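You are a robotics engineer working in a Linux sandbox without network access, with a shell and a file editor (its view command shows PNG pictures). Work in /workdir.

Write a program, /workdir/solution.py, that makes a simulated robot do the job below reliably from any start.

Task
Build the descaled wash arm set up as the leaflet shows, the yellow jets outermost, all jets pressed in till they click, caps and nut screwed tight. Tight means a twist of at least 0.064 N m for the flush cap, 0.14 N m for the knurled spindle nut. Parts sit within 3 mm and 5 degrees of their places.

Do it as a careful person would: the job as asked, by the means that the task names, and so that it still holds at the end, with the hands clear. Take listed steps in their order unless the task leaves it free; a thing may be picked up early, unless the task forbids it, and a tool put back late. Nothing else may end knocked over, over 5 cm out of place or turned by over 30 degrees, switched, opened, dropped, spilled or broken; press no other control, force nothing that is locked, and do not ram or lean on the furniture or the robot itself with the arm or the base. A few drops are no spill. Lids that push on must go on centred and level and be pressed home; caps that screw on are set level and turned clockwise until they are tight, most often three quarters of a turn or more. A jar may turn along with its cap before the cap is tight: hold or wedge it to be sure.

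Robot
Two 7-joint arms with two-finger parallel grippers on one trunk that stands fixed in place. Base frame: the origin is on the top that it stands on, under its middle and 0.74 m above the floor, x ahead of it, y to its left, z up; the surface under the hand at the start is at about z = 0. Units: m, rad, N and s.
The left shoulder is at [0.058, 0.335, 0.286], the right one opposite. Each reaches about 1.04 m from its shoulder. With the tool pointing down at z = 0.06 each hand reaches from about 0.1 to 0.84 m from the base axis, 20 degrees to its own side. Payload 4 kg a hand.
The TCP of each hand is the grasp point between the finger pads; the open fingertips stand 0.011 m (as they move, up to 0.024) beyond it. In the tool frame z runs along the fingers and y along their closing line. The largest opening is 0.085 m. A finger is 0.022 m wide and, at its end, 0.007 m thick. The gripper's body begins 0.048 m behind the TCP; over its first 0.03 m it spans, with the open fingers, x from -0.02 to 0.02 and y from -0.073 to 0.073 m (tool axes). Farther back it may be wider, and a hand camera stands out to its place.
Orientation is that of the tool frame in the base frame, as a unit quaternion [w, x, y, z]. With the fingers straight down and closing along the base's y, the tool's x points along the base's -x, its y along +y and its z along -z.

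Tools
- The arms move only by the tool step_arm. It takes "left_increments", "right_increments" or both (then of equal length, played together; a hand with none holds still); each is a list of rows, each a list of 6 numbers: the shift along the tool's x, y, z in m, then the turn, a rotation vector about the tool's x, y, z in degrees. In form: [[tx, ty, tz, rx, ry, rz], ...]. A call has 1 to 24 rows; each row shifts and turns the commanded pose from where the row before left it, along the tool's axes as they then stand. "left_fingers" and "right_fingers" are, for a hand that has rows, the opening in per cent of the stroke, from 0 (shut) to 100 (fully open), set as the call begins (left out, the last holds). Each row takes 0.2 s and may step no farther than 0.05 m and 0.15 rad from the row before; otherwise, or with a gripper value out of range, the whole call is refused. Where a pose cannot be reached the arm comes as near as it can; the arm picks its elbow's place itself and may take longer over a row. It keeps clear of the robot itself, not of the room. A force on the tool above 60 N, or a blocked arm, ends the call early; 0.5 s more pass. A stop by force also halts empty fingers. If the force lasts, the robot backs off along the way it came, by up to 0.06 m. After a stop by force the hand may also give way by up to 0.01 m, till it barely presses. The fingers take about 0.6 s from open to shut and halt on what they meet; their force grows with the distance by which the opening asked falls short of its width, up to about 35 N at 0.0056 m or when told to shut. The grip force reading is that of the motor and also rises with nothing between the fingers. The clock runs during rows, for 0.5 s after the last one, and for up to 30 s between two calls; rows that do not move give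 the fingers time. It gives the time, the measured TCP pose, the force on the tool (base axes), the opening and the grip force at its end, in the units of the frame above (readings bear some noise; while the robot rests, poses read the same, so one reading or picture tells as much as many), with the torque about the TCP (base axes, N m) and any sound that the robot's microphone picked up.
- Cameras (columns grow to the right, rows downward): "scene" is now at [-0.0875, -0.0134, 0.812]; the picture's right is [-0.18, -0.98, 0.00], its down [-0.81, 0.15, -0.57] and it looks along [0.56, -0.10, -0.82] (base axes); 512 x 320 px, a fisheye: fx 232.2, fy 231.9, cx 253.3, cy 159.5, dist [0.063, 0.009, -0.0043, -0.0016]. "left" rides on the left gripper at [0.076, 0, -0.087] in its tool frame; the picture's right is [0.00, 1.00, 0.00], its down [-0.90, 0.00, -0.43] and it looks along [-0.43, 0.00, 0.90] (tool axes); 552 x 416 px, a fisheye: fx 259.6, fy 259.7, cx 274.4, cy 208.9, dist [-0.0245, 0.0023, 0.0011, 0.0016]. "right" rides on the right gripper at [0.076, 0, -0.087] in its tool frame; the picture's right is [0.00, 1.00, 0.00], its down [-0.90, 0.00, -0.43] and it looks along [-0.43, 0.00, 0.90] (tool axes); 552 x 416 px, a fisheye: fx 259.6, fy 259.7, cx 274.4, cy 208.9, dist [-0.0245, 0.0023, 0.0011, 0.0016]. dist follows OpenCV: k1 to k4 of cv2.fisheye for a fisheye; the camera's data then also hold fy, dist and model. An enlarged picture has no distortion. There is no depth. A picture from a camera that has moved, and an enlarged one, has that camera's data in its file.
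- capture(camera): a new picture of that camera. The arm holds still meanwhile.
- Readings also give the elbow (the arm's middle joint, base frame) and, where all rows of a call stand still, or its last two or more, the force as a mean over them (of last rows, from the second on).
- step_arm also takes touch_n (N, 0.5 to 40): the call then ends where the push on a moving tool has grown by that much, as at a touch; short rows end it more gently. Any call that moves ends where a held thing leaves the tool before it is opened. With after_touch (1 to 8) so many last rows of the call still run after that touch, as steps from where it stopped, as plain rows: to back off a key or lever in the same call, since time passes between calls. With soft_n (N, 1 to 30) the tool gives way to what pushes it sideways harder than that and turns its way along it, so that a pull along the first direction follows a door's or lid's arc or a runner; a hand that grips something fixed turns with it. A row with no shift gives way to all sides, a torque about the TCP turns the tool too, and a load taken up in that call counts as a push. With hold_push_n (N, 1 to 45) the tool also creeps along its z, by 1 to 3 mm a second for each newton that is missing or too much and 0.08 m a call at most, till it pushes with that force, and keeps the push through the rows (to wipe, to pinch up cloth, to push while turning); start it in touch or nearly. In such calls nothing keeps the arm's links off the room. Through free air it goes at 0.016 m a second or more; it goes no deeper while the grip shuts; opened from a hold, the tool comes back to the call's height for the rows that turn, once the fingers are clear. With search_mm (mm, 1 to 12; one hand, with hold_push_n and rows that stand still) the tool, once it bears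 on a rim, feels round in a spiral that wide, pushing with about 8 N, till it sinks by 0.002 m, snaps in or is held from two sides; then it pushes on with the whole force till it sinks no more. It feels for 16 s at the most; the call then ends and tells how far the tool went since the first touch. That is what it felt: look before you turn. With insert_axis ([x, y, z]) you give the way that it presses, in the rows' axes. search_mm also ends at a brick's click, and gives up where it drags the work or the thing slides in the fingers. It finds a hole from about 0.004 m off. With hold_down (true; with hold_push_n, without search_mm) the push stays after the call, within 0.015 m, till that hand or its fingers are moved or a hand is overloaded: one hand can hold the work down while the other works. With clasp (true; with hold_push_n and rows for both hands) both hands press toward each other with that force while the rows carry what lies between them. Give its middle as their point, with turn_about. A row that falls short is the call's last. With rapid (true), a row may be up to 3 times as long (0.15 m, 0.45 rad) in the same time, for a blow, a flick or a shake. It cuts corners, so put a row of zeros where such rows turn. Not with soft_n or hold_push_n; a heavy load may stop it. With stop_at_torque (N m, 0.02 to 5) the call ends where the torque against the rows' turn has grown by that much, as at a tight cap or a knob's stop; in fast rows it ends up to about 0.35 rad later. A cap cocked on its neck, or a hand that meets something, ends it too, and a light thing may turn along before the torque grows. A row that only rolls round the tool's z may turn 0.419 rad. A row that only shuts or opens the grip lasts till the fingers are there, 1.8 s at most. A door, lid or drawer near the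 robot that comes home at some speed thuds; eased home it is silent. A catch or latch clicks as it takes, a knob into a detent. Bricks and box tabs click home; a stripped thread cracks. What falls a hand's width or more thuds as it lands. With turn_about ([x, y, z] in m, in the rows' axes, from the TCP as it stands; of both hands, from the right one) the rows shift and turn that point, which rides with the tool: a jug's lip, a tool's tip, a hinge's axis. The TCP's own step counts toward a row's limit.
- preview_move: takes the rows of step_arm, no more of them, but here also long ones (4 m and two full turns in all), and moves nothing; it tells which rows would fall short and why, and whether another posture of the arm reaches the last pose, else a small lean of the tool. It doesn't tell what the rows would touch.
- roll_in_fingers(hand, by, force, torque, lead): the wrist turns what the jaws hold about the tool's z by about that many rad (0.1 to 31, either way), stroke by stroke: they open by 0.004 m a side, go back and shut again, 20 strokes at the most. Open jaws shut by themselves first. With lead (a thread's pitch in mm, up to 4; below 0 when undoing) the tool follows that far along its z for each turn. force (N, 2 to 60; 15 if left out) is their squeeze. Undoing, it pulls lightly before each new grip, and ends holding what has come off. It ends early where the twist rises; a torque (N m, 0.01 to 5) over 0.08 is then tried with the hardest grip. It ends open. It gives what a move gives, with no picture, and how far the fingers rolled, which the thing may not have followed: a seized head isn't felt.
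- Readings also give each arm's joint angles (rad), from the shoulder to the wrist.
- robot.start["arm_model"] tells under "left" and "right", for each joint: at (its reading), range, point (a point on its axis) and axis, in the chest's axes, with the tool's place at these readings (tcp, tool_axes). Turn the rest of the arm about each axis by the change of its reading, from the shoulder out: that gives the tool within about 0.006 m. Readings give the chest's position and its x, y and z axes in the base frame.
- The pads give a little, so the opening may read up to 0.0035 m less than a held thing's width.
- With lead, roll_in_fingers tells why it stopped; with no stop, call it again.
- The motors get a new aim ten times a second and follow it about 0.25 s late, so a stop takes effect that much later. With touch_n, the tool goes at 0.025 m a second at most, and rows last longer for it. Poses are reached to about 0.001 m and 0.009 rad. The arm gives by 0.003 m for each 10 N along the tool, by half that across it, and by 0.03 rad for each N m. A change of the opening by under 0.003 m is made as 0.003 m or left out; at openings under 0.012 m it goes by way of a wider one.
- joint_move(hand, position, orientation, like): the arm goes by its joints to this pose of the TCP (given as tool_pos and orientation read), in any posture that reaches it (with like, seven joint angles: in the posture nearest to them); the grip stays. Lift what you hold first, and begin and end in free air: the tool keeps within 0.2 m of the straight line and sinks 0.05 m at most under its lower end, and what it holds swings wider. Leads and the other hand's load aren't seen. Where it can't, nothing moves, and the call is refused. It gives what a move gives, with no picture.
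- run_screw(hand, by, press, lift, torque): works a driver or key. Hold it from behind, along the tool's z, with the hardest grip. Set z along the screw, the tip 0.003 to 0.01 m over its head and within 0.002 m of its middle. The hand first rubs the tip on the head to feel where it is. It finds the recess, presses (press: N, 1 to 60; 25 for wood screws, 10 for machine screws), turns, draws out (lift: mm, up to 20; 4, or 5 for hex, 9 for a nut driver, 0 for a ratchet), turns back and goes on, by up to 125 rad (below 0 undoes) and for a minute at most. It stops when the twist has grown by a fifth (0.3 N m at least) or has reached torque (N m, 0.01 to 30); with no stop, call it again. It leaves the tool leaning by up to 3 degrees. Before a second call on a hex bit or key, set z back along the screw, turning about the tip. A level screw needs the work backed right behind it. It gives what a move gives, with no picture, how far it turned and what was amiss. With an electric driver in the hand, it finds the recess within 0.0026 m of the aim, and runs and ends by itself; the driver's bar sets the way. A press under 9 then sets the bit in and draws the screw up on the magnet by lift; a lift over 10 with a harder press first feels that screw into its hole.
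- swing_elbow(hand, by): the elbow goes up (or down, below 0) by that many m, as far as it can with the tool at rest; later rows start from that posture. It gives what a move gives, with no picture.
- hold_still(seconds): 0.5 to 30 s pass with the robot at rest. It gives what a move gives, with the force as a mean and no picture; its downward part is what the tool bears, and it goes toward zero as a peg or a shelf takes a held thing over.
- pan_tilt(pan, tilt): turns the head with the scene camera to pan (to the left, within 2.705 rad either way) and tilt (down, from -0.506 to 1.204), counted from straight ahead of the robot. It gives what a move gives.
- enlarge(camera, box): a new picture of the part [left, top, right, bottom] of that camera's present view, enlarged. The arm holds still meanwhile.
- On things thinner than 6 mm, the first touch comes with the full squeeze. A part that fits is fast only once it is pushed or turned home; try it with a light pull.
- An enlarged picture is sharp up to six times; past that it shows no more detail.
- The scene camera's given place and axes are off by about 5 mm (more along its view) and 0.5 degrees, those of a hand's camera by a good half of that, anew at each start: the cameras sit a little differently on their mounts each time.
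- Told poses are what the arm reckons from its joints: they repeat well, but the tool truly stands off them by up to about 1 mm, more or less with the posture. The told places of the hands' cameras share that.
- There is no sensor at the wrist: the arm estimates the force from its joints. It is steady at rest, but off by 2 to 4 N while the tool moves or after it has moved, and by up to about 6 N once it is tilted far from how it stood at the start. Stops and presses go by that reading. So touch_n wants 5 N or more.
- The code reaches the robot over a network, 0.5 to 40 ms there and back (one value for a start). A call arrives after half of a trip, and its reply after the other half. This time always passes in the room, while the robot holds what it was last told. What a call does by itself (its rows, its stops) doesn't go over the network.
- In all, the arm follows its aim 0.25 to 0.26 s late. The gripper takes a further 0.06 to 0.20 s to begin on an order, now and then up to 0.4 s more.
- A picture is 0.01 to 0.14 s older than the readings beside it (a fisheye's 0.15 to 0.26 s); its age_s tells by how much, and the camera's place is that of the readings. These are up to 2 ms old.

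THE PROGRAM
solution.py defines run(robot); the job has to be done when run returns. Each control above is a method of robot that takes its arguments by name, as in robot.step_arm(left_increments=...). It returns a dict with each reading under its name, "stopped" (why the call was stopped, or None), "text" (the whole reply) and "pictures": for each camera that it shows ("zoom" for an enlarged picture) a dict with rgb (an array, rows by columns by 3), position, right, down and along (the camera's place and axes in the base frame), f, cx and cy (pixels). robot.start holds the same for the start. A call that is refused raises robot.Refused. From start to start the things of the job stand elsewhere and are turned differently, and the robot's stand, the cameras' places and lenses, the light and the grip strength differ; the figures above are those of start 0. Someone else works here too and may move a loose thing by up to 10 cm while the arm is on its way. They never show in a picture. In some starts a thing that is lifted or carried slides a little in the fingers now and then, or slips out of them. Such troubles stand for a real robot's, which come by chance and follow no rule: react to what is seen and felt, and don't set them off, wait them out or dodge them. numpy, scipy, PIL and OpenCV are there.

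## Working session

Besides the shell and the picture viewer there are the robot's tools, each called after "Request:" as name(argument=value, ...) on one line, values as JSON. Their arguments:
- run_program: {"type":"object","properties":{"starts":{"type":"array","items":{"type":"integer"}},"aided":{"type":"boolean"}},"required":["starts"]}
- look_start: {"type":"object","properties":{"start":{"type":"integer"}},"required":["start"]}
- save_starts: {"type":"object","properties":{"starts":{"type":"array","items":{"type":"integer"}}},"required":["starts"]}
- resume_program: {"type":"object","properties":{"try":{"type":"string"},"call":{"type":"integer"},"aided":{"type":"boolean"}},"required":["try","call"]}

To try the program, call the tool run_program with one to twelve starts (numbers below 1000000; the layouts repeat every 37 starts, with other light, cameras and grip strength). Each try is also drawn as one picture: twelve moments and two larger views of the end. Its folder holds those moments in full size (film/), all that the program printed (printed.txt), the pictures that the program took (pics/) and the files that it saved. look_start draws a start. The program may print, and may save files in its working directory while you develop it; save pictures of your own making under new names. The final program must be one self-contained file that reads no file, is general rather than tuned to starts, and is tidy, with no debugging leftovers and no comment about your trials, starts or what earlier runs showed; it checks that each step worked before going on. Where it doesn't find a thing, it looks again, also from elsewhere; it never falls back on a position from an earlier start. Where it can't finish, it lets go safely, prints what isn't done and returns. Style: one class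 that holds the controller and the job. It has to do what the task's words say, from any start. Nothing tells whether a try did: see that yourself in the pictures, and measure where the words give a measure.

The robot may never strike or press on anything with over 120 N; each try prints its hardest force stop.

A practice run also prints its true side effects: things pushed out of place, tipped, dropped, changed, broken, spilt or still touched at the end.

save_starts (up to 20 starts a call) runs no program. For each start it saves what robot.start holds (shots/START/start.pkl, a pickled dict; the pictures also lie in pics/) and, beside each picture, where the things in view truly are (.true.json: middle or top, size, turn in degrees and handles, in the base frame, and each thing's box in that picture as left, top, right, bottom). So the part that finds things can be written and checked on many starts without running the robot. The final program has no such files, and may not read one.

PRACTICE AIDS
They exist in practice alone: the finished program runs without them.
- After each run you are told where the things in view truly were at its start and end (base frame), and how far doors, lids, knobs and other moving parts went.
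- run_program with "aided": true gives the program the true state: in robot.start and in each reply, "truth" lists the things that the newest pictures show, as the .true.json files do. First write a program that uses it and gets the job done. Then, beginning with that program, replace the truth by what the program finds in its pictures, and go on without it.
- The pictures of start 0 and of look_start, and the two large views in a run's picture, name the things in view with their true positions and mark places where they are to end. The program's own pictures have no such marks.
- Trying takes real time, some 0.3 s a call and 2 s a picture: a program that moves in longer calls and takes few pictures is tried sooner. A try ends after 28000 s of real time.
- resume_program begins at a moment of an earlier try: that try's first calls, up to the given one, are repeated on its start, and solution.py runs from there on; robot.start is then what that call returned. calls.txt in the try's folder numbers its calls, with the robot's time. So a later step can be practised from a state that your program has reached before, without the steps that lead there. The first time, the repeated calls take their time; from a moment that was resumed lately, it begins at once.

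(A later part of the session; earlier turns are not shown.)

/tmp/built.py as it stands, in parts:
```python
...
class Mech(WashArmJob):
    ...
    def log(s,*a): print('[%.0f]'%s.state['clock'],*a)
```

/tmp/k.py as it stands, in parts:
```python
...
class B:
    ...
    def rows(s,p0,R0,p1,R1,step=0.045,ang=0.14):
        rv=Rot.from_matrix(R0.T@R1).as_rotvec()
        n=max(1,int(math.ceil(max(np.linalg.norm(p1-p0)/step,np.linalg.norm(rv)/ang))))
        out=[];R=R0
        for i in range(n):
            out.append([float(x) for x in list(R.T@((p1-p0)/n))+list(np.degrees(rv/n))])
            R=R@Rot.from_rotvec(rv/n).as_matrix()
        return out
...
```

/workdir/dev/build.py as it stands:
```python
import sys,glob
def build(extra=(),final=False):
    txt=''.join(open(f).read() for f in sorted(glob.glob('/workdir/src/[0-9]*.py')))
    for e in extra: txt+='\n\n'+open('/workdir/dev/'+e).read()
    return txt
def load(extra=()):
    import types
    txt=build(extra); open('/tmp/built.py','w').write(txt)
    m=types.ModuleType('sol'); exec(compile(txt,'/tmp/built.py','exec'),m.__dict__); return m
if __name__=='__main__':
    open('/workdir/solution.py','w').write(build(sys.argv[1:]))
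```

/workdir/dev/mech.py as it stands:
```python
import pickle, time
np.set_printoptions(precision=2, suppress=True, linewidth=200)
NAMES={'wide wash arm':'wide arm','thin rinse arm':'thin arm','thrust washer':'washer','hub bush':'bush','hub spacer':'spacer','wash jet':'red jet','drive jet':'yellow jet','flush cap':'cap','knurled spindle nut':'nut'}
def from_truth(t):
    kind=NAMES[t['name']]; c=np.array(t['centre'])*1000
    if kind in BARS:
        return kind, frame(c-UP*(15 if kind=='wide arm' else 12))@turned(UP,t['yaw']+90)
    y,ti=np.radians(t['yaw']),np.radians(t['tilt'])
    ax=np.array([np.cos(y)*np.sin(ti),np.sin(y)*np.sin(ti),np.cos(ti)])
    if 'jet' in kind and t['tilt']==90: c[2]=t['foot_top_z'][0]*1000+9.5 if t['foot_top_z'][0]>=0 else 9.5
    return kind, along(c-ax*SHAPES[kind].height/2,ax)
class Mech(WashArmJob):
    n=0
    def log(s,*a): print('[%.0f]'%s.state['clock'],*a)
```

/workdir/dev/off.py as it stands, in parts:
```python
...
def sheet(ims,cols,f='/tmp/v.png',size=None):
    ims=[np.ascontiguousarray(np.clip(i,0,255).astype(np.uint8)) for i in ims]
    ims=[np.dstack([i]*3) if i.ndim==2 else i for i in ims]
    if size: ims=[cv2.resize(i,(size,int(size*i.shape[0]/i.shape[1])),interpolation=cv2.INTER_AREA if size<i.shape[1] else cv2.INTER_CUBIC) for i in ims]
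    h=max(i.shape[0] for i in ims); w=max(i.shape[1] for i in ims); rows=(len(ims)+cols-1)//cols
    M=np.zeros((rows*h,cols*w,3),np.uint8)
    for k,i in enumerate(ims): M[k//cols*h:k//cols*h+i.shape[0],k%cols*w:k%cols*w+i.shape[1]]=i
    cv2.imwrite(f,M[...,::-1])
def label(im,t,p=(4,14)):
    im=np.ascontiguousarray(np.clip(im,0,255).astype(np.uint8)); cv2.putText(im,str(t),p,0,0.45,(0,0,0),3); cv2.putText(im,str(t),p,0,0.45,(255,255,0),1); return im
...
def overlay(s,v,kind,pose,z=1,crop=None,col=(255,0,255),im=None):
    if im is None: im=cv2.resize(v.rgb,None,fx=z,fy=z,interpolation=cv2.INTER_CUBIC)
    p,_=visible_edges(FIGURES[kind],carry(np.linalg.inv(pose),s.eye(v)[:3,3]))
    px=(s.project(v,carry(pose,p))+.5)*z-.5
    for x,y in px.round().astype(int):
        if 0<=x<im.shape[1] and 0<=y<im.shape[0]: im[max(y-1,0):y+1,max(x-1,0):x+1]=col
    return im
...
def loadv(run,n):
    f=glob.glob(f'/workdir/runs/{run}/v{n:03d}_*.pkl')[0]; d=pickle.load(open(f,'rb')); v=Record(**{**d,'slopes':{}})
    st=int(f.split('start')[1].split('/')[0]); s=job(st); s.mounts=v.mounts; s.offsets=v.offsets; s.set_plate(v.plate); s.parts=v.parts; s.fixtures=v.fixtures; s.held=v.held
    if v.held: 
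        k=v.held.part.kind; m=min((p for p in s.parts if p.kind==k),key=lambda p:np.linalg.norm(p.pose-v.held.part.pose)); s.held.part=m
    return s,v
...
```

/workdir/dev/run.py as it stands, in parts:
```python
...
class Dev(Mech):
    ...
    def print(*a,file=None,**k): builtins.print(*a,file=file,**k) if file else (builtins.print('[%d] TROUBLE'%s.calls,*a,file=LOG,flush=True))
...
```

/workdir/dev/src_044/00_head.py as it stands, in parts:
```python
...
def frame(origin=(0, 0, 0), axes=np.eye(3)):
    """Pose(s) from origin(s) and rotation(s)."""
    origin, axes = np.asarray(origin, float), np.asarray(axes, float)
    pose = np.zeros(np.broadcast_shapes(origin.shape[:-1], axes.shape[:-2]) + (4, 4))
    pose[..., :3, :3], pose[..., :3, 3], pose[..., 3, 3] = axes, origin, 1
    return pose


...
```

Request:
run_program(starts=[117,118,119,120,121,122])

```text
start 117: the program ran to its end; ended at 2416 s after 1238 calls; force stops 0; side effects: none; picture: runs/047_start117/film.png
truly, at the start (base frame, m): wide wash arm middle [0.351, 0.07, 0.029], turned -90.0 degrees; thin rinse arm middle [0.421, 0.07, 0.026], turned -90.0 degrees; thrust washer middle [0.483, 0.333, 0.008], turned -122.0 degrees; thrust washer middle [0.558, 0.474, 0.004], turned 145.0 degrees; hub bush middle [0.131, 0.394, 0.014], turned -62.0 degrees; hub bush middle [0.37, 0.338, 0.022], turned -129.0 degrees; hub spacer middle [0.24, 0.189, 0.022], turned -12.0 degrees; drive jet middle [0.195, 0.04, 0.01], turned 179.0 degrees; wash jet middle [0.402, -0.306, 0.017], turned -46.0 degrees; wash jet middle [0.237, -0.178, 0.01], turned 46.0 degrees; wash jet middle [0.2, -0.334, 0.01], turned 100.0 degrees; wash jet middle [0.246, -0.307, 0.018], turned 158.0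 degrees; drive jet middle [0.481, -0.046, 0.01], turned 2.0 degrees; flush cap middle [0.283, -0.045, 0.019], turned -102.0 degrees; flush cap middle [0.079, -0.16, 0.009], turned 27.0 degrees; knurled spindle nut middle [0.106, 0.234, 0.011], turned 109.0 degrees
truly, at the end (base frame, m): wide wash arm middle [0.26, 0.08, 0.053], turned -90.0 degrees; thin rinse arm middle [0.26, 0.08, 0.107], turned -90.0 degrees; thrust washer middle [0.26, 0.08, 0.034], turned 91.0 degrees; thrust washer middle [0.26, 0.08, 0.132], turned 56.0 degrees; hub bush middle [0.26, 0.08, 0.115], turned -15.0 degrees; hub bush middle [0.26, 0.08, 0.058], turned -72.0 degrees; hub spacer middle [0.26, 0.08, 0.083], turned 3.0 degrees; drive jet middle [0.26, -0.052, 0.072], turned -30.0 degrees; wash jet middle [0.26, -0.012, 0.072], turned -87.0 degrees; wash jet middle [0.26, 0.028, 0.072], turned -30.0 degrees; wash jet middle [0.26, 0.172, 0.072], turned -75.0 degrees; wash jet middle [0.26, 0.132, 0.072], turned 133.0 degrees; drive jet middle [0.26, 0.212, 0.072], turned -140.0 degrees; flush cap middle [0.261, 0.258, 0.067], turned -41.0 degrees; flush cap middle [0.26, -0.098, 0.067], turned 144.0 degrees; knurled spindle nut middle [0.26, 0.08, 0.148], turned 106.0 degrees
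fitting the nut: the nut may have moved
The wash arm set is built.

start 118: the program ran to its end; ended at 2532 s after 1326 calls; force stops 0; side effects: none; picture: runs/047_start118/film.png
truly, at the start (base frame, m): wide wash arm middle [0.391, -0.102, 0.029], turned -92.0 degrees; thin rinse arm middle [0.46, -0.105, 0.026], turned -92.0 degrees; thrust washer middle [0.332, 0.203, 0.012], turned 102.0 degrees; thrust washer middle [0.078, -0.033, 0.004], turned -107.0 degrees; hub bush middle [0.318, 0.283, 0.014], turned -79.0 degrees; hub bush middle [0.169, 0.278, 0.014], turned 96.0 degrees; hub spacer middle [0.155, 0.188, 0.012], turned 131.0 degrees; drive jet middle [0.306, -0.501, 0.01], turned -158.0 degrees; wash jet middle [0.161, -0.156, 0.01], turned -81.0 degrees; wash jet middle [0.291, -0.337, 0.013], turned 84.0 degrees; wash jet middle [0.172, -0.306, 0.01], turned -163.0 degrees; wash jet middle [0.496, -0.381, 0.01], turned -177.0 degrees; drive jet middle [0.274, -0.076, 0.02], turned -90.0 degrees; flush cap middle [0.215, -0.206, 0.014], turned -104.0 degrees; flush cap middle [0.442, -0.403, 0.017], turned -45.0 degrees; knurled spindle nut middle [0.474, 0.285, 0.011], turned 115.0 degrees
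truly, at the end (base frame, m): wide wash arm middle [0.26, -0.12, 0.053], turned -90.0 degrees; thin rinse arm middle [0.26, -0.12, 0.107], turned -90.0 degrees; thrust washer middle [0.26, -0.12, 0.132], turned 38.0 degrees; thrust washer middle [0.26, -0.12, 0.034], turned -51.0 degrees; hub bush middle [0.26, -0.12, 0.058], turned -166.0 degrees; hub bush middle [0.26, -0.12, 0.115], turned 172.0 degrees; hub spacer middle [0.261, -0.12, 0.083], turned 131.0 degrees; drive jet middle [0.261, 0.012, 0.072], turned -9.0 degrees; wash jet middle [0.26, -0.172, 0.072], turned 0.0 degrees; wash jet middle [0.26, -0.068, 0.072], turned 8.0 degrees; wash jet middle [0.261, -0.028, 0.072], turned 64.0 degrees; wash jet middle [0.26, -0.212, 0.072], turned -31.0 degrees; drive jet middle [0.26, -0.252, 0.072], turned 38.0 degrees; flush cap middle [0.26, -0.298, 0.067], turned -112.0 degrees; flush cap middle [0.261, 0.058, 0.067], turned 76.0 degrees; knurled spindle nut middle [0.26, -0.12, 0.148], turned 55.0 degrees
fitting the yellow jet: the right arm finds no way
The wash arm set is built.

start 119: the program ran to its end; ended at 2470 s after 1279 calls; force stops 0; side effects: none; picture: runs/047_start119/film.png
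truly, at the start (base frame, m): wide wash arm middle [0.381, 0.041, 0.029], turned -93.0 degrees; thin rinse arm middle [0.45, 0.037, 0.026], turned -93.0 degrees; thrust washer middle [0.477, 0.283, 0.009], turned -133.0 degrees; thrust washer middle [0.269, 0.085, 0.014], turned -17.0 degrees; hub bush middle [0.531, 0.361, 0.014], turned 140.0 degrees; hub bush middle [0.265, 0.451, 0.014], turned 135.0 degrees; hub spacer middle [0.279, 0.221, 0.022], turned -50.0 degrees; drive jet middle [0.48, -0.244, 0.01], turned -179.0 degrees; wash jet middle [0.507, -0.258, 0.01], turned 141.0 degrees; wash jet middle [0.2, -0.251, 0.018], turned -142.0 degrees; wash jet middle [0.284, -0.215, 0.018], turned -132.0 degrees; wash jet middle [0.358, -0.286, 0.018], turned -167.0 degrees; drive jet middle [0.334, -0.39, 0.01], turned -115.0 degrees; flush cap middle [0.209, -0.322, 0.013], turned 15.0 degrees; flush cap middle [0.289, -0.049, 0.019], turned -127.0 degrees; knurled spindle nut middle [0.365, 0.478, 0.011], turned 24.0 degrees
truly, at the end (base frame, m): wide wash arm middle [0.26, 0.03, 0.053], turned -90.0 degrees; thin rinse arm middle [0.26, 0.03, 0.107], turned -90.0 degrees; thrust washer middle [0.26, 0.03, 0.132], turned 165.0 degrees; thrust washer middle [0.26, 0.03, 0.034], turned -16.0 degrees; hub bush middle [0.26, 0.03, 0.115], turned 47.0 degrees; hub bush middle [0.26, 0.03, 0.058], turned 57.0 degrees; hub spacer middle [0.26, 0.03, 0.083], turned -6.0 degrees; drive jet middle [0.26, -0.102, 0.072], turned 20.0 degrees; wash jet middle [0.26, 0.082, 0.072], turned -24.0 degrees; wash jet middle [0.26, 0.122, 0.072], turned 25.0 degrees; wash jet middle [0.26, -0.062, 0.072], turned 34.0 degrees; wash jet middle [0.26, -0.022, 0.072],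 turned -46.0 degrees; drive jet middle [0.26, 0.162, 0.072], turned 14.0 degrees; flush cap middle [0.261, 0.208, 0.067], turned -118.0 degrees; flush cap middle [0.26, -0.148, 0.067], turned -126.0 degrees; knurled spindle nut middle [0.26, 0.03, 0.148], turned -99.0 degrees
fitting the red jet: the red jet may have moved
The wash arm set is built.

start 120: the program ran to its end; ended at 2391 s after 1271 calls; force stops 0; side effects: none; picture: runs/047_start120/film.png
truly, at the start (base frame, m): wide wash arm middle [0.362, -0.009, 0.029], turned -91.0 degrees; thin rinse arm middle [0.432, -0.01, 0.026], turned -91.0 degrees; thrust washer middle [0.339, 0.4, 0.004], turned 85.0 degrees; thrust washer middle [0.47, 0.409, 0.004], turned -26.0 degrees; hub bush middle [0.509, 0.276, 0.014], turned -73.0 degrees; hub bush middle [0.244, 0.156, 0.024], turned 33.0 degrees; hub spacer middle [0.162, 0.244, 0.016], turned 95.0 degrees; drive jet middle [0.156, -0.258, 0.01], turned 116.0 degrees; wash jet middle [0.242, -0.078, 0.02], turned 60.0 degrees; wash jet middle [0.374, -0.412, 0.01], turned 122.0 degrees; wash jet middle [0.186, -0.308, 0.01], turned -83.0 degrees; wash jet middle [0.472, -0.119, 0.01], turned -175.0 degrees; drive jet middle [0.523, -0.37, 0.01], turned 171.0 degrees; flush cap middle [0.306, -0.164, 0.014], turned 15.0 degrees; flush cap middle [0.434, -0.421, 0.009], turned -15.0 degrees; knurled spindle nut middle [0.22, 0.326, 0.019], turned -57.0 degrees
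truly, at the end (base frame, m): wide wash arm middle [0.26, -0.02, 0.053], turned -90.0 degrees; thin rinse arm middle [0.26, -0.02, 0.107], turned -90.0 degrees; thrust washer middle [0.26, -0.02, 0.034], turned -49.0 degrees; thrust washer middle [0.26, -0.02, 0.132], turned -118.0 degrees; hub bush middle [0.26, -0.02, 0.115], turned -150.0 degrees; hub bush middle [0.26, -0.02, 0.058], turned 62.0 degrees; hub spacer middle [0.26, -0.02, 0.083], turned 174.0 degrees; drive jet middle [0.26, -0.152, 0.072], turned -15.0 degrees; wash jet middle [0.26, 0.032, 0.072], turned 134.0 degrees; wash jet middle [0.26, 0.072, 0.072], turned 15.0 degrees; wash jet middle [0.26, -0.112, 0.072], turned -29.0 degrees; wash jet middle [0.26, -0.072, 0.072], turned 15.0 degrees; drive jet middle [0.26, 0.112, 0.072], turned 15.0 degrees; flush cap middle [0.26, 0.158, 0.067], turned 120.0 degrees; flush cap middle [0.26, -0.198, 0.067], turned 76.0 degrees; knurled spindle nut middle [0.26, -0.02, 0.148], turned -50.0 degrees
fitting the red jet: the red jet is not where it was
The wash arm set is built.

start 121: the program ran to its end; ended at 2707 s after 1455 calls; force stops 0; side effects: none; picture: runs/047_start121/film.png
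truly, at the start (base frame, m): wide wash arm middle [0.367, 0.295, 0.029], turned -100.0 degrees; thin rinse arm middle [0.436, 0.283, 0.026], turned -100.0 degrees; thrust washer middle [0.077, 0.436, 0.004], turned -152.0 degrees; thrust washer middle [0.408, 0.729, 0.004], turned -163.0 degrees; hub bush middle [0.405, 0.58, 0.022], turned 60.0 degrees; hub bush middle [0.264, 0.359, 0.024], turned -110.0 degrees; hub spacer middle [0.55, 0.64, 0.012], turned 8.0 degrees; drive jet middle [0.202, 0.281, 0.01], turned 42.0 degrees; wash jet middle [0.429, 0.038, 0.018], turned -102.0 degrees; wash jet middle [0.155, 0.134, 0.01], turned -70.0 degrees; wash jet middle [0.506, -0.122, 0.01], turned 147.0 degrees; wash jet middle [0.323, 0.046, 0.018], turned -110.0 degrees; drive jet middle [0.216, -0.111, 0.01], turned 4.0 degrees; flush cap middle [0.243, 0.199, 0.019], turned 50.0 degrees; flush cap middle [0.379, -0.122, 0.009], turned 176.0 degrees; knurled spindle nut middle [0.249, 0.642, 0.019], turned -106.0 degrees
truly, at the end (base frame, m): wide wash arm middle [0.26, 0.28, 0.053], turned -90.0 degrees; thin rinse arm middle [0.26, 0.28, 0.107], turned -91.0 degrees; thrust washer middle [0.26, 0.28, 0.034], turned -150.0 degrees; thrust washer middle [0.26, 0.28, 0.132], turned 170.0 degrees; hub bush middle [0.26, 0.28, 0.058], turned -46.0 degrees; hub bush middle [0.26, 0.28, 0.115], turned -20.0 degrees; hub spacer middle [0.26, 0.28, 0.083], turned -112.0 degrees; drive jet middle [0.261, 0.412, 0.072], turned -105.0 degrees; wash jet middle [0.26, 0.188, 0.072], turned -61.0 degrees; wash jet middle [0.26, 0.228, 0.072], turned -82.0 degrees; wash jet middle [0.26, 0.372, 0.072], turned 14.0 degrees; wash jet middle [0.26, 0.332, 0.072], turned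 29.0 degrees; drive jet middle [0.259, 0.148, 0.072], turned -111.0 degrees; flush cap middle [0.259, 0.102, 0.067], turned 53.0 degrees; flush cap middle [0.261, 0.458, 0.067], turned -169.0 degrees; knurled spindle nut middle [0.26, 0.28, 0.148], turned -147.0 degrees
fitting the wide arm: the wide arm does not sit right
fitting the red jet: the red jet may have moved
fitting the yellow jet: the yellow jet is not where it was
fitting the yellow jet: the yellow jet is not fast
fitting the yellow jet: the yellow jet is not fast
The wash arm set is built.

start 122: the program ran to its end; ended at 2349 s after 1223 calls; force stops 0; side effects: none; picture: runs/047_start122/film.png
truly, at the start (base frame, m): wide wash arm middle [0.379, -0.116, 0.029], turned -89.0 degrees; thin rinse arm middle [0.47, -0.097, 0.026], turned 91.0 degrees; thrust washer middle [0.205, 0.198, 0.012], turned 68.0 degrees; thrust washer middle [0.249, 0.336, 0.004], turned -30.0 degrees; hub bush middle [0.268, -0.154, 0.024], turned -116.0 degrees; hub bush middle [0.273, 0.199, 0.022], turned 150.0 degrees; hub spacer middle [0.402, 0.313, 0.012], turned -96.0 degrees; drive jet middle [0.174, -0.439, 0.01], turned -26.0 degrees; wash jet middle [0.285, -0.294, 0.02], turned -25.0 degrees; wash jet middle [0.516, -0.41, 0.01], turned 28.0 degrees; wash jet middle [0.429, -0.456, 0.018], turned -173.0 degrees; wash jet middle [0.33, -0.523, 0.01], turned -128.0 degrees; drive jet middle [0.161, -0.12, 0.01], turned -160.0 degrees; flush cap middle [0.215, -0.208, 0.015], turned -77.0 degrees; flush cap middle [0.437, -0.379, 0.017], turned 157.0 degrees; knurled spindle nut middle [0.212, 0.133, 0.019], turned 36.0 degrees
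truly, at the end (base frame, m): wide wash arm middle [0.26, -0.12, 0.053], turned -90.0 degrees; thin rinse arm middle [0.26, -0.12, 0.107], turned 90.0 degrees; thrust washer middle [0.261, -0.12, 0.034], turned 173.0 degrees; thrust washer middle [0.26, -0.12, 0.132], turned -64.0 degrees; hub bush middle [0.26, -0.12, 0.115], turned -142.0 degrees; hub bush middle [0.26, -0.12, 0.058], turned 60.0 degrees; hub spacer middle [0.26, -0.12, 0.083], turned 137.0 degrees; drive jet middle [0.26, 0.012, 0.072], turned 14.0 degrees; wash jet middle [0.26, -0.212, 0.072], turned -111.0 degrees; wash jet middle [0.26, -0.068, 0.072], turned -15.0 degrees; wash jet middle [0.26, -0.172, 0.072], turned -45.0 degrees; wash jet middle [0.26, -0.028, 0.072], turned 48.0 degrees; drive jet middle [0.26, -0.252, 0.072], turned 15.0 degrees; flush cap middle [0.26, -0.298, 0.067], turned -66.0 degrees; flush cap middle [0.261, 0.058, 0.067], turned -80.0 degrees; knurled spindle nut middle [0.26, -0.12, 0.148], turned -2.0 degrees
fitting the wide arm: the red jet slipped out of the fingers
The wash arm set is built.
```

```bash
cd /workdir; ./mk; tail -1 solution.py
```

```text
RESUME=None
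```

Request:
run_program(starts=[121], aided=true)

```text
start 121: the program ran to its end; ended at 2568 s after 1390 calls; force stops 0; side effects: none; picture: runs/048_start121/film.png
truly, at the start (base frame, m): wide wash arm middle [0.367, 0.295, 0.029], turned -100.0 degrees; thin rinse arm middle [0.436, 0.283, 0.026], turned -100.0 degrees; thrust washer middle [0.077, 0.436, 0.004], turned -152.0 degrees; thrust washer middle [0.408, 0.729, 0.004], turned -163.0 degrees; hub bush middle [0.405, 0.58, 0.022], turned 60.0 degrees; hub bush middle [0.264, 0.359, 0.024], turned -110.0 degrees; hub spacer middle [0.55, 0.64, 0.012], turned 8.0 degrees; drive jet middle [0.202, 0.281, 0.01], turned 42.0 degrees; wash jet middle [0.429, 0.038, 0.018], turned -102.0 degrees; wash jet middle [0.155, 0.134, 0.01], turned -70.0 degrees; wash jet middle [0.506, -0.122, 0.01], turned 147.0 degrees; wash jet middle [0.323, 0.046, 0.018], turned -110.0 degrees; drive jet middle [0.216, -0.111, 0.01], turned 4.0 degrees; flush cap middle [0.243, 0.199, 0.019], turned 50.0 degrees; flush cap middle [0.379, -0.122, 0.009], turned 176.0 degrees; knurled spindle nut middle [0.249, 0.642, 0.019], turned -106.0 degrees
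truly, at the end (base frame, m): wide wash arm middle [0.26, 0.28, 0.053], turned -90.0 degrees; thin rinse arm middle [0.259, 0.28, 0.107], turned -90.0 degrees; thrust washer middle [0.26, 0.28, 0.034], turned -166.0 degrees; thrust washer middle [0.26, 0.28, 0.132], turned 175.0 degrees; hub bush middle [0.26, 0.28, 0.115], turned 0.0 degrees; hub bush middle [0.26, 0.28, 0.058], turned -169.0 degrees; hub spacer middle [0.26, 0.28, 0.083], turned -97.0 degrees; drive jet middle [0.26, 0.412, 0.072], turned -15.0 degrees; wash jet middle [0.26, 0.332, 0.072], turned 30.0 degrees; wash jet middle [0.26, 0.228, 0.072], turned -90.0 degrees; wash jet middle [0.26, 0.188, 0.072], turned -30.0 degrees; wash jet middle [0.26, 0.372, 0.072], turned -9.0 degrees; drive jet middle [0.259, 0.148, 0.072], turned -15.0 degrees; flush cap middle [0.261, 0.458, 0.067], turned 51.0 degrees; flush cap middle [0.259, 0.102, 0.067], turned -145.0 degrees; knurled spindle nut middle [0.26, 0.28, 0.148], turned 151.0 degrees
DONE
```

Request:
save_starts(starts=[121])

```text
shots/121: start.pkl, pics/000_scene.true.json, pics/000_right.true.json, pics/000_left.true.json
```

```bash
cd /workdir; python3 dev/build.py; cmp solution.py dev/final_044.py && echo final restored; L=$(ls -d runs/*_start121 | tail -1)/log.txt; grep -n -E "TROUBLE|REFUSED|STOP|SINK|DONE|FAILED|pressed|heard" $L | cut -c1-260
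```

```text
final restored
86:[488 897] pressed True 98.9:-3 97.7:-2 96.5:-2 94.1:-2 92.8:-2 90.6:-2 89.0:-1 88.8:5 88.8:9 88.6:16 85.4:12 84.7:14 83.8:16 82.6:19 81.5:21 79.4:21 78.4:22 76.0:21 74.7:22 72.7:20 72.6:26 72.5:32 72.4:38 72.4:45
96:[541 971] TEXT heard: snap
97:[544 975] pressed True 96.6:-1 96.6:-1 95.8:-0 93.6:-1 92.1:-0 89.9:-1 88.2:-2 87.7:2 87.7:8 87.4:11 86.5:15
107:[594 1049] TEXT heard: snap
108:[597 1053] pressed True 96.4:1 97.4:0 95.0:1 93.7:0 91.6:1 89.8:0 88.1:-1 87.6:3 87.5:9 87.2:12 86.3:16
120:[662 1151] TEXT heard: snap
121:[665 1156] pressed True 96.8:1 96.7:1 95.2:0 93.3:1 91.1:0 89.9:1 87.8:2 86.3:2 86.2:5 86.2:7 86.1:10 85.8:13 85.7:16 85.7:18 85.6:21 85.3:24 85.2:26 84.5:29
138:[748 1293] TEXT heard: snap
139:[751 1297] pressed True 96.2:-0 96.3:-0 94.1:-1 92.1:-0 90.8:-1 89.0:-0 87.9:1 87.8:5 87.6:11 86.2:14
149:[810 1386] TEXT heard: snap
150:[813 1391] pressed True 94.3:1 94.5:0 93.4:2 90.9:2 89.7:1 87.6:2 86.3:0 86.0:4 86.0:8 86.0:10 85.9:13 85.8:16 85.7:18 85.4:21 84.7:25
153:[827] TROUBLE fitting the yellow jet: the yellow jet does not sit right
156:[841 1439] TEXT heard: pop
162:[853 1455] STEP STOP step_arm stopped in row 4 (right hand): it sank and bears again, or is held from two sides; the commanded pose is now the measured one
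166:[873 1475] TEXT heard: snap
167:[876 1479] pressed True 92.6:0 91.3:-0 90.4:1 88.2:1 86.9:0 85.9:2 85.8:6 85.8:8 85.7:12 85.5:15 85.4:18 85.3:20 84.6:24
184:[947 1593] STEP STOP step_arm stopped in row 4 (right hand): it sank and bears again, or is held from two sides; the commanded pose is now the measured one
188:[988 1633] STEP STOP step_arm stopped in row 1 (right hand): the arm was blocked; the commanded pose is now the measured one
189:[990 1636] pressed False 96.8:-1 97.8:0 95.6:-1 94.6:-1 92.0:1 91.1:-0 88.7:-1 88.6:1 88.6:4 88.5:5 88.5:6 88.3:9 88.2:11 88.1:13 88.1:14 88.1:16 88.0:18 87.9:19 87.9:21 87.8:23 87.8:25 87.8:26 87.7:29 87.7:31 87.6:33 87.6:34 87.5:36 87.5:39 87.4:41 87.3:4
191:[997] TROUBLE fitting the yellow jet: the yellow jet is not fast
193:[1021 1671] TEXT heard: snap
194:[1025 1676] pressed True 97.5:1 97.1:0 94.6:2 93.6:2 90.9:1 89.7:0 89.3:2 89.2:4 89.2:6 89.3:8 89.3:10 89.3:11 89.2:13 88.9:15 88.8:16 88.7:18 88.5:20 88.5:21 88.4:23 87.8:24 107.8:-1
213:[1101 1867] REFUSED joint_move it found no way there; nothing moved
263:[1280 2209] pressed True 135.5:0 134.2:0 132.1:0 130.3:2 128.7:2 127.1:2 127.0:9 127.0:16 127.0:22 126.9:25 126.9:32 127.1:39 127.1:45
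295:[1386] TROUBLE The wash arm set is built.
296:[1390 2568] DONE cpu 132
```

```bash
cd /workdir; cmp solution.py dev/final_044.py && echo final in place; sed -n '139,200p' runs/048_start121/log.txt | cut -c1-330
```

```text
final in place
[751 1297] pressed True 96.2:-0 96.3:-0 94.1:-1 92.1:-0 90.8:-1 89.0:-0 87.9:1 87.8:5 87.6:11 86.2:14
[758 1312] measure red jet True sup 0.80 v[102, 103] (-0.3 92.0 59.4|0.00 0.00 1.00 y-0.00) TRUE (-0.1 90.8 59.0|0.00 0.00 1.00 y0.14)[0.059, 0.085]
[758 1312] === STEP yellow jet (-1.6 -131.8 59.0|0.00 0.00 1.00 y0.00) cpu 111
[758 1312] take yellow jet right (55, 0, True) open 35.0 cost 1.8 (-56.8 -391.9 9.8|1.00 0.05 -0.01 y2.94)
[771 1335]    hover fit 0.80 [104] [ 0.39 -0.05 -0.19] gap 18.9
[779 1353]    grip sup 0.77 v[105] 1 moved [ 1.85 -0.1   0.91] [0.06 0.09 0.08] (35.6 -153.3 94.1|0.00 -0.00 1.00 y-29.72) TRUE (33.5 -155.1 94.0|0.00 0.00 1.00 y0.14)[0.094, 0.12]
[782 1356]    base 0.73 (1.2 0.5 38.0|0.00 0.00 1.00 y-0.30) spin (0.5 -131.5 59.0|0.00 0.00 1.00 y-29.82)
[783 1357]    lower to 73.0 left -0.1 (-0.0 -131.7 73.0|-0.00 -0.00 1.00 y-29.63) F [-2.8 -1.5  1.6] 
[786 1361]    lower to 62.0 left 0.2 (1.5 -131.5 62.2|-0.01 -0.00 1.00 y-29.83) F [0.  0.5 3. ] 
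[787 1363]    lower to 58.0 left 2.4 (1.2 -131.5 60.5|0.00 0.00 1.00 y-29.77) F [ 1.  -1.8  8.2] 
[810 1386] TEXT heard: snap
[813 1391] pressed True 94.3:1 94.5:0 93.4:2 90.9:2 89.7:1 87.6:2 86.3:0 86.0:4 86.0:8 86.0:10 85.9:13 85.8:16 85.7:18 85.4:21 84.7:25
[820 1406] measure yellow jet False sup 0.49 v[106, 107] (-1.6 -131.8 59.0|0.00 0.00 1.00 y0.00) TRUE (-0.6 -133.2 59.0|0.00 0.00 1.00 y0.14)[0.059, 0.085]
[827 1416] measure yellow jet True sup 0.50 v[108, 109] (-0.4 -131.8 56.3|0.00 0.01 1.00 y-0.00) TRUE (-0.6 -133.2 59.0|0.00 0.00 1.00 y0.14)[0.059, 0.085]
[827] TROUBLE fitting the yellow jet: the yellow jet does not sit right
[827 1416] === STEP yellow jet (-1.6 -131.8 59.0|0.00 0.00 1.00 y0.00) cpu 114
[827 1416] take yellow jet right (25, 0, True) open 29.0 cost 1.6 (-0.4 -131.8 56.3|0.00 0.01 1.00 y-0.00)
[841 1439] TEXT heard: pop
[841 1439]    hover fit 0.86 [110] [ 0.41 -1.4   0.02] gap 18.9
[846 1443]    grip sup 0.80 v[111] 1 moved [ 1.25 -0.14  0.03] [-0.14  0.65 -0.07] (-15.3 -135.5 93.2|-0.01 0.00 1.00 y15.04) TRUE (-17.0 -134.1 95.0|0.03 -0.01 1.00 y-14.86)[0.095, 0.122]
[847 1444]    base 0.36 (-0.1 0.1 38.0|0.00 0.00 1.00 y-0.33) spin (-0.9 -131.9 59.0|0.00 0.00 1.00 y15.16)
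[848 1445]    lower to 73.0 left 0.7 (-0.6 -131.6 73.7|0.00 -0.00 1.00 y15.05) F [ 1.3 -2.5  0.7] 
[852 1450]    lower to 62.0 left 4.1 (-0.5 -131.8 66.1|0.00 -0.00 1.00 y15.65) F [ 1.7 -2.   0.3] stop
[853 1455] STEP STOP step_arm stopped in row 4 (right hand): it sank and bears again, or is held from two sides; the commanded pose is now the measured one
[853 1455]    step_arm None stopped in row 4 (right hand): it sank and bears again, or is held fro (-6.5 -137.2 91.6|0.41 0.13 -0.91 y15.41) F [ 0.9 -2.7  2.3] M [0.32, 0.26, 0.28] q [ 1.7   0.67  0.41  1.86  0.32  0.46 -1.39]
[853 1455]    lower to 62.0 left -3.7 (2.0 -134.5 58.3|-0.01 -0.01 1.00 y15.47) F [ 0.9 -2.7  2.3] stop
[854 1456]    lower to 58.0 left 0.3 (2.2 -134.3 58.3|-0.01 -0.01 1.00 y15.49) F [ 1.1 -2.6  1.6] 
[873 1475] TEXT heard: snap
[876 1479] pressed True 92.6:0 91.3:-0 90.4:1 88.2:1 86.9:0 85.9:2 85.8:6 85.8:8 85.7:12 85.5:15 85.4:18 85.3:20 84.6:24
[883 1494] measure yellow jet True sup 0.78 v[112, 113] (-0.3 -132.3 58.7|0.00 -0.00 1.00 y0.00) TRUE (0.4 -133.2 59.0|0.00 0.00 1.00 y0.14)[0.059, 0.085]
[883 1494] === STEP yellow jet (0.0 132.2 59.0|0.00 0.00 1.00 y0.00) cpu 115
[883 1494] ASIDE yellow jet (245.2 -317.5 9.6|0.87 -0.50 -0.00 y-29.05)
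[883 1494] take yellow jet right (90, 1, False) open 35.0 cost 0.2 (245.2 -317.5 9.6|0.87 -0.50 -0.00 y-29.05)
[896 1514]    hover fit 0.82 [114] [ 0.23 -0.16 -0.01] gap 18.9
[901 1519]    grip sup 0.77 v[115] 1 moved [-1.16 -0.34  1.06] [0.   0.27 0.03] (255.0 -369.3 33.5|0.50 -0.87 -0.00 y-48.73) TRUE (271.4 -373.3 33.8|-0.87 -0.49 0.02 y29.14)[0.021, 0.048]
[905 1522]    lower to 14.5 left -1.0 (253.0 -369.4 13.5|0.50 -0.87 0.00 y27.48) F [ 0.7 -0.6 -1. ] 
[906 1524]    lower to 8.5 left -0.0 (253.0 -369.2 8.5|0.50 -0.87 0.00 y27.48) F [-1.3 -2.6  0.4] 
[915 1537] measure yellow jet True sup 0.79 v[116, 117] (249.1 -369.3 9.9|0.50 -0.87 -0.01 y-60.10) TRUE (266.3 -374.1 9.5|-0.86 -0.50 0.00 y30.14)[-0.004, 0.023]
[915 1537] aside done True
[915 1537] take yellow jet right (35, 1, True) open 35.0 cost 2.1 (249.1 -369.3 9.9|0.50 -0.87 -0.01 y-60.10)
[928 1562]    hover fit 0.73 [118] [ 1.14  0.42 -0.05] gap 18.9
[938 1582]    grip sup 0.76 v[119] 1 moved [-1.36  0.38 -1.34] [ 0.03 -0.07 -0.02] (-0.3 131.9 94.5|0.00 0.00 1.00 y-74.74) TRUE (-3.4 130.8 94.0|0.02 -0.00 1.00 y-12.86)[0.094, 0.12]
[941 1585]    base 0.35 (-0.9 0.6 38.1|0.00 0.00 1.00 y-0.34) spin (-0.1 132.6 59.1|0.00 0.00 1.00 y-74.86)
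[942 1586]    lower to 73.0 left -1.0 (-0.4 132.1 72.0|0.00 -0.00 1.00 y-75.08) F [ 0.5 -1.4  0.2] 
[946 1591]    lower to 62.0 left 6.0 (0.7 132.8 68.1|-0.00 -0.01 1.00 y-74.54) F [-0.2 -2.7  2.6] stop
[947 1593] STEP STOP step_arm stopped in row 4 (right hand): it sank and bears again, or is held from two sides; the commanded pose is now the measured one
[947 1593]    step_arm None stopped in row 4 (right hand): it sank and bears again, or is held fro (6.1 117.3 88.5|-0.15 0.56 -0.82 y-74.79) F [ 0.  -2.5 -0.3] M [0.33, -0.11, -0.03] q [ 1.14  0.98 -0.01  1.19 -0.71  0.59 -1.92]
[947 1593]    lower to 62.0 left -0.9 (1.7 132.7 61.1|-0.00 -0.01 1.00 y-74.82) F [ 0.  -2.5 -0.3] stop
[948 1595]    lower to 58.0 left 3.0 (1.7 133.0 61.0|-0.00 -0.02 1.00 y-74.71) F [-0.6 -3.9  3. ] 
[988 1633] STEP STOP step_arm stopped in row 1 (right hand): the arm was blocked; the commanded pose is now the measured one
[990 1636] pressed False 96.8:-1 97.8:0 95.6:-1 94.6:-1 92.0:1 91.1:-0 88.7:-1 88.6:1 88.6:4 88.5:5 88.5:6 88.3:9 88.2:11 88.1:13 88.1:14 88.1:16 88.0:18 87.9:19 87.9:21 87.8:23 87.8:25 87.8:26 87.7:29 87.7:31 87.6:33 87.6:34 87.5:36 87.5:39 87.4:41 87.3:42 87.3:45 88.7:2
[997 1649] measure yellow jet True sup 0.78 v[120, 121] (-0.0 132.5 60.6|-0.00 0.01 1.00 y0.00) TRUE (-1.2 131.8 60.0|0.00 0.00 1.00 y0.14)[0.06, 0.086]
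[997] TROUBLE fitting the yellow jet: the yellow jet is not fast
[997 1649] === STEP yellow jet (0.0 132.2 59.0|0.00 0.00 1.00 y0.00) cpu 121
[1021 1671] TEXT heard: snap
[1025 1676] pressed True 97.5:1 97.1:0 94.6:2 93.6:2 90.9:1 89.7:0 89.3:2 89.2:4 89.2:6 89.3:8 89.3:10 89.3:11 89.2:13 88.9:15 88.8:16 88.7:18 88.5:20 88.5:21 88.4:23 87.8:24 107.8:-1
[1035 1696] measure yellow jet True sup 0.79 v[122, 123] (0.4 131.7 59.1|0.01 -0.00 1.00 y0.00) TRUE (-0.2 131.8 59.0|0.00 0.00 1.00 y0.14)[0.059, 0.085]
[1035 1696] === STEP cap (-1.9 -177.8 58.0|0.00 0.00 1.00 y0.00) cpu 122
[1035 1696] take cap right (0, 0, True) open 44.2 cost 0.7 (120.7 -401.7 0.1|0.00 -0.00 1.00 y0.14)
[1048 1715]    hover fit 0.75 [124] [-0.3  -1.18 -0.13] gap 27.9
[1054 1720]    grip sup 0.77 v[125] 1 moved [-1.32  0.67  1.55] [ 0.1   0.13 -0.  ] (9.2 -165.6 89.6|0.00 0.01 1.00 y45.43) TRUE (8.6 -165.1 91.0|-0.01 -0.01 1.00 y40.14)[0.091, 0.109]
[1056 1722]    base 0.70 (1.0 -0.8 38.0|0.00 0.00 1.00 y-0.31) spin (0.1 -178.8 58.0|0.00 0.00 1.00 y45.17)
```

```bash
cd /workdir; cat > /tmp/st.py <<'E'
import glob,re,collections
C=collections.Counter()
for f in sorted(glob.glob('/workdir/runs/0[2-4]*/log.txt')):
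    kind=None; heard=[]
    for l in open(f):
        if '=== STEP' in l:
            kind=l.split('STEP ')[1].split(' (')[0]; heard=[]
        if 'TEXT heard' in l: heard.append((int(l[1:].split()[0]),l.split('heard:')[1].strip()))
        if ' pressed ' in l and kind and 'jet' in kind:
            n=int(l[1:].split()[0]); rows=l.split()[4:]; ok=l.split()[3]
            during=[h for c,h in heard if c>=n-6 and 'snap' in h]; before=[h for c,h in heard if c<n-6 and 'snap' in h]
            key=(ok,bool(during),bool(before)); C[key]+=1
            if not during: print(f.split('/')[3],n,key,' '.join(rows[-8:]))
print(C)
S=collections.Counter(l.split('heard:')[1].strip() for f in glob.glob('/workdir/runs/0*/log.txt') for l in open(f) if 'TEXT heard' in l); print(S)
E
python3 /tmp/st.py; grep -h -B2 "does not sit right" runs/0[34]*/log.txt | grep measure | cut -c1-200 | tail -30
```

```text
039_start47 864 ('True', False, True) 84.1:17 84.0:22 84.0:28 84.0:34 84.0:36 83.9:42 83.9:47 83.9:53
048_start121 990 ('False', False, False) 87.6:33 87.6:34 87.5:36 87.5:39 87.4:41 87.3:42 87.3:45 88.7:2
Counter({('True', True, False): 306, ('True', False, True): 1, ('False', False, False): 1})
Counter({'snap': 307, 'thud': 11, 'pop': 1})
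[1233 2198] measure bush True sup 0.81 v[137, 138] (0.6 1.1 108.6|-0.03 -0.01 1.00 y-0.01) TRUE (0.5 0.1 108.5|0.00 0.00 1.00 y-0.02)[0.108, 0.136]
[1146 2050] measure thin arm True sup 0.52 v[135, 136, 137] (1.0 -3.4 94.5|-0.03 0.00 1.00 y-1.08) TRUE (-0.2 -3.9 95.0|0.00 0.00 1.00 y-0.98)[0.095, 0.119]
[1100 2030] measure thin arm True sup 0.46 v[146, 147, 148] (4.6 -0.7 95.9|-0.01 -0.00 1.00 y-2.31) TRUE (4.3 -0.4 95.0|0.00 0.00 1.00 y-2.00)[0.095, 0.119]
[1182 2062] measure bush True sup 0.85 v[143, 144] (-0.8 0.7 107.5|0.00 -0.01 1.00 y0.00) TRUE (0.1 0.6 108.5|0.00 0.00 1.00 y45.05)[0.108, 0.136]
[1121 2015] measure thin arm True sup 0.46 v[134, 135, 136] (0.7 -0.5 94.9|0.02 -0.01 1.00 y2.40) TRUE (0.7 -0.5 95.0|0.00 0.00 1.00 y1.99)[0.095, 0.119]
[1100 2014] measure thin arm True sup 0.50 v[130, 131, 132] (3.0 -1.7 95.1|-0.02 -0.01 1.00 y0.34) TRUE (1.7 -1.5 95.0|0.00 0.00 1.00 y-0.02)[0.095, 0.119]
[820 1406] measure yellow jet False sup 0.49 v[106, 107] (-1.6 -131.8 59.0|0.00 0.00 1.00 y0.00) TRUE (-0.6 -133.2 59.0|0.00 0.00 1.00 y0.14)[0.059, 0.085]
[827 1416] measure yellow jet True sup 0.50 v[108, 109] (-0.4 -131.8 56.3|0.00 0.01 1.00 y-0.00) TRUE (-0.6 -133.2 59.0|0.00 0.00 1.00 y0.14)[0.059, 0.085]
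```

```bash
cd /workdir; cat > /tmp/t4.py <<'E'
from off import *
ims=[]
for n in (106,107,108,109,110,120):
    s,v=loadv('048_start121',n)
    y=-133.0 if n<120 else 132
    pose=s.plate@frame((-0.4,y,59))
    ims.append(label(overlay(s,v,'yellow jet',pose),n))
sheet(ims,3,size=430)
E
./pp /tmp/t4.py
```

```text
(no output)
```

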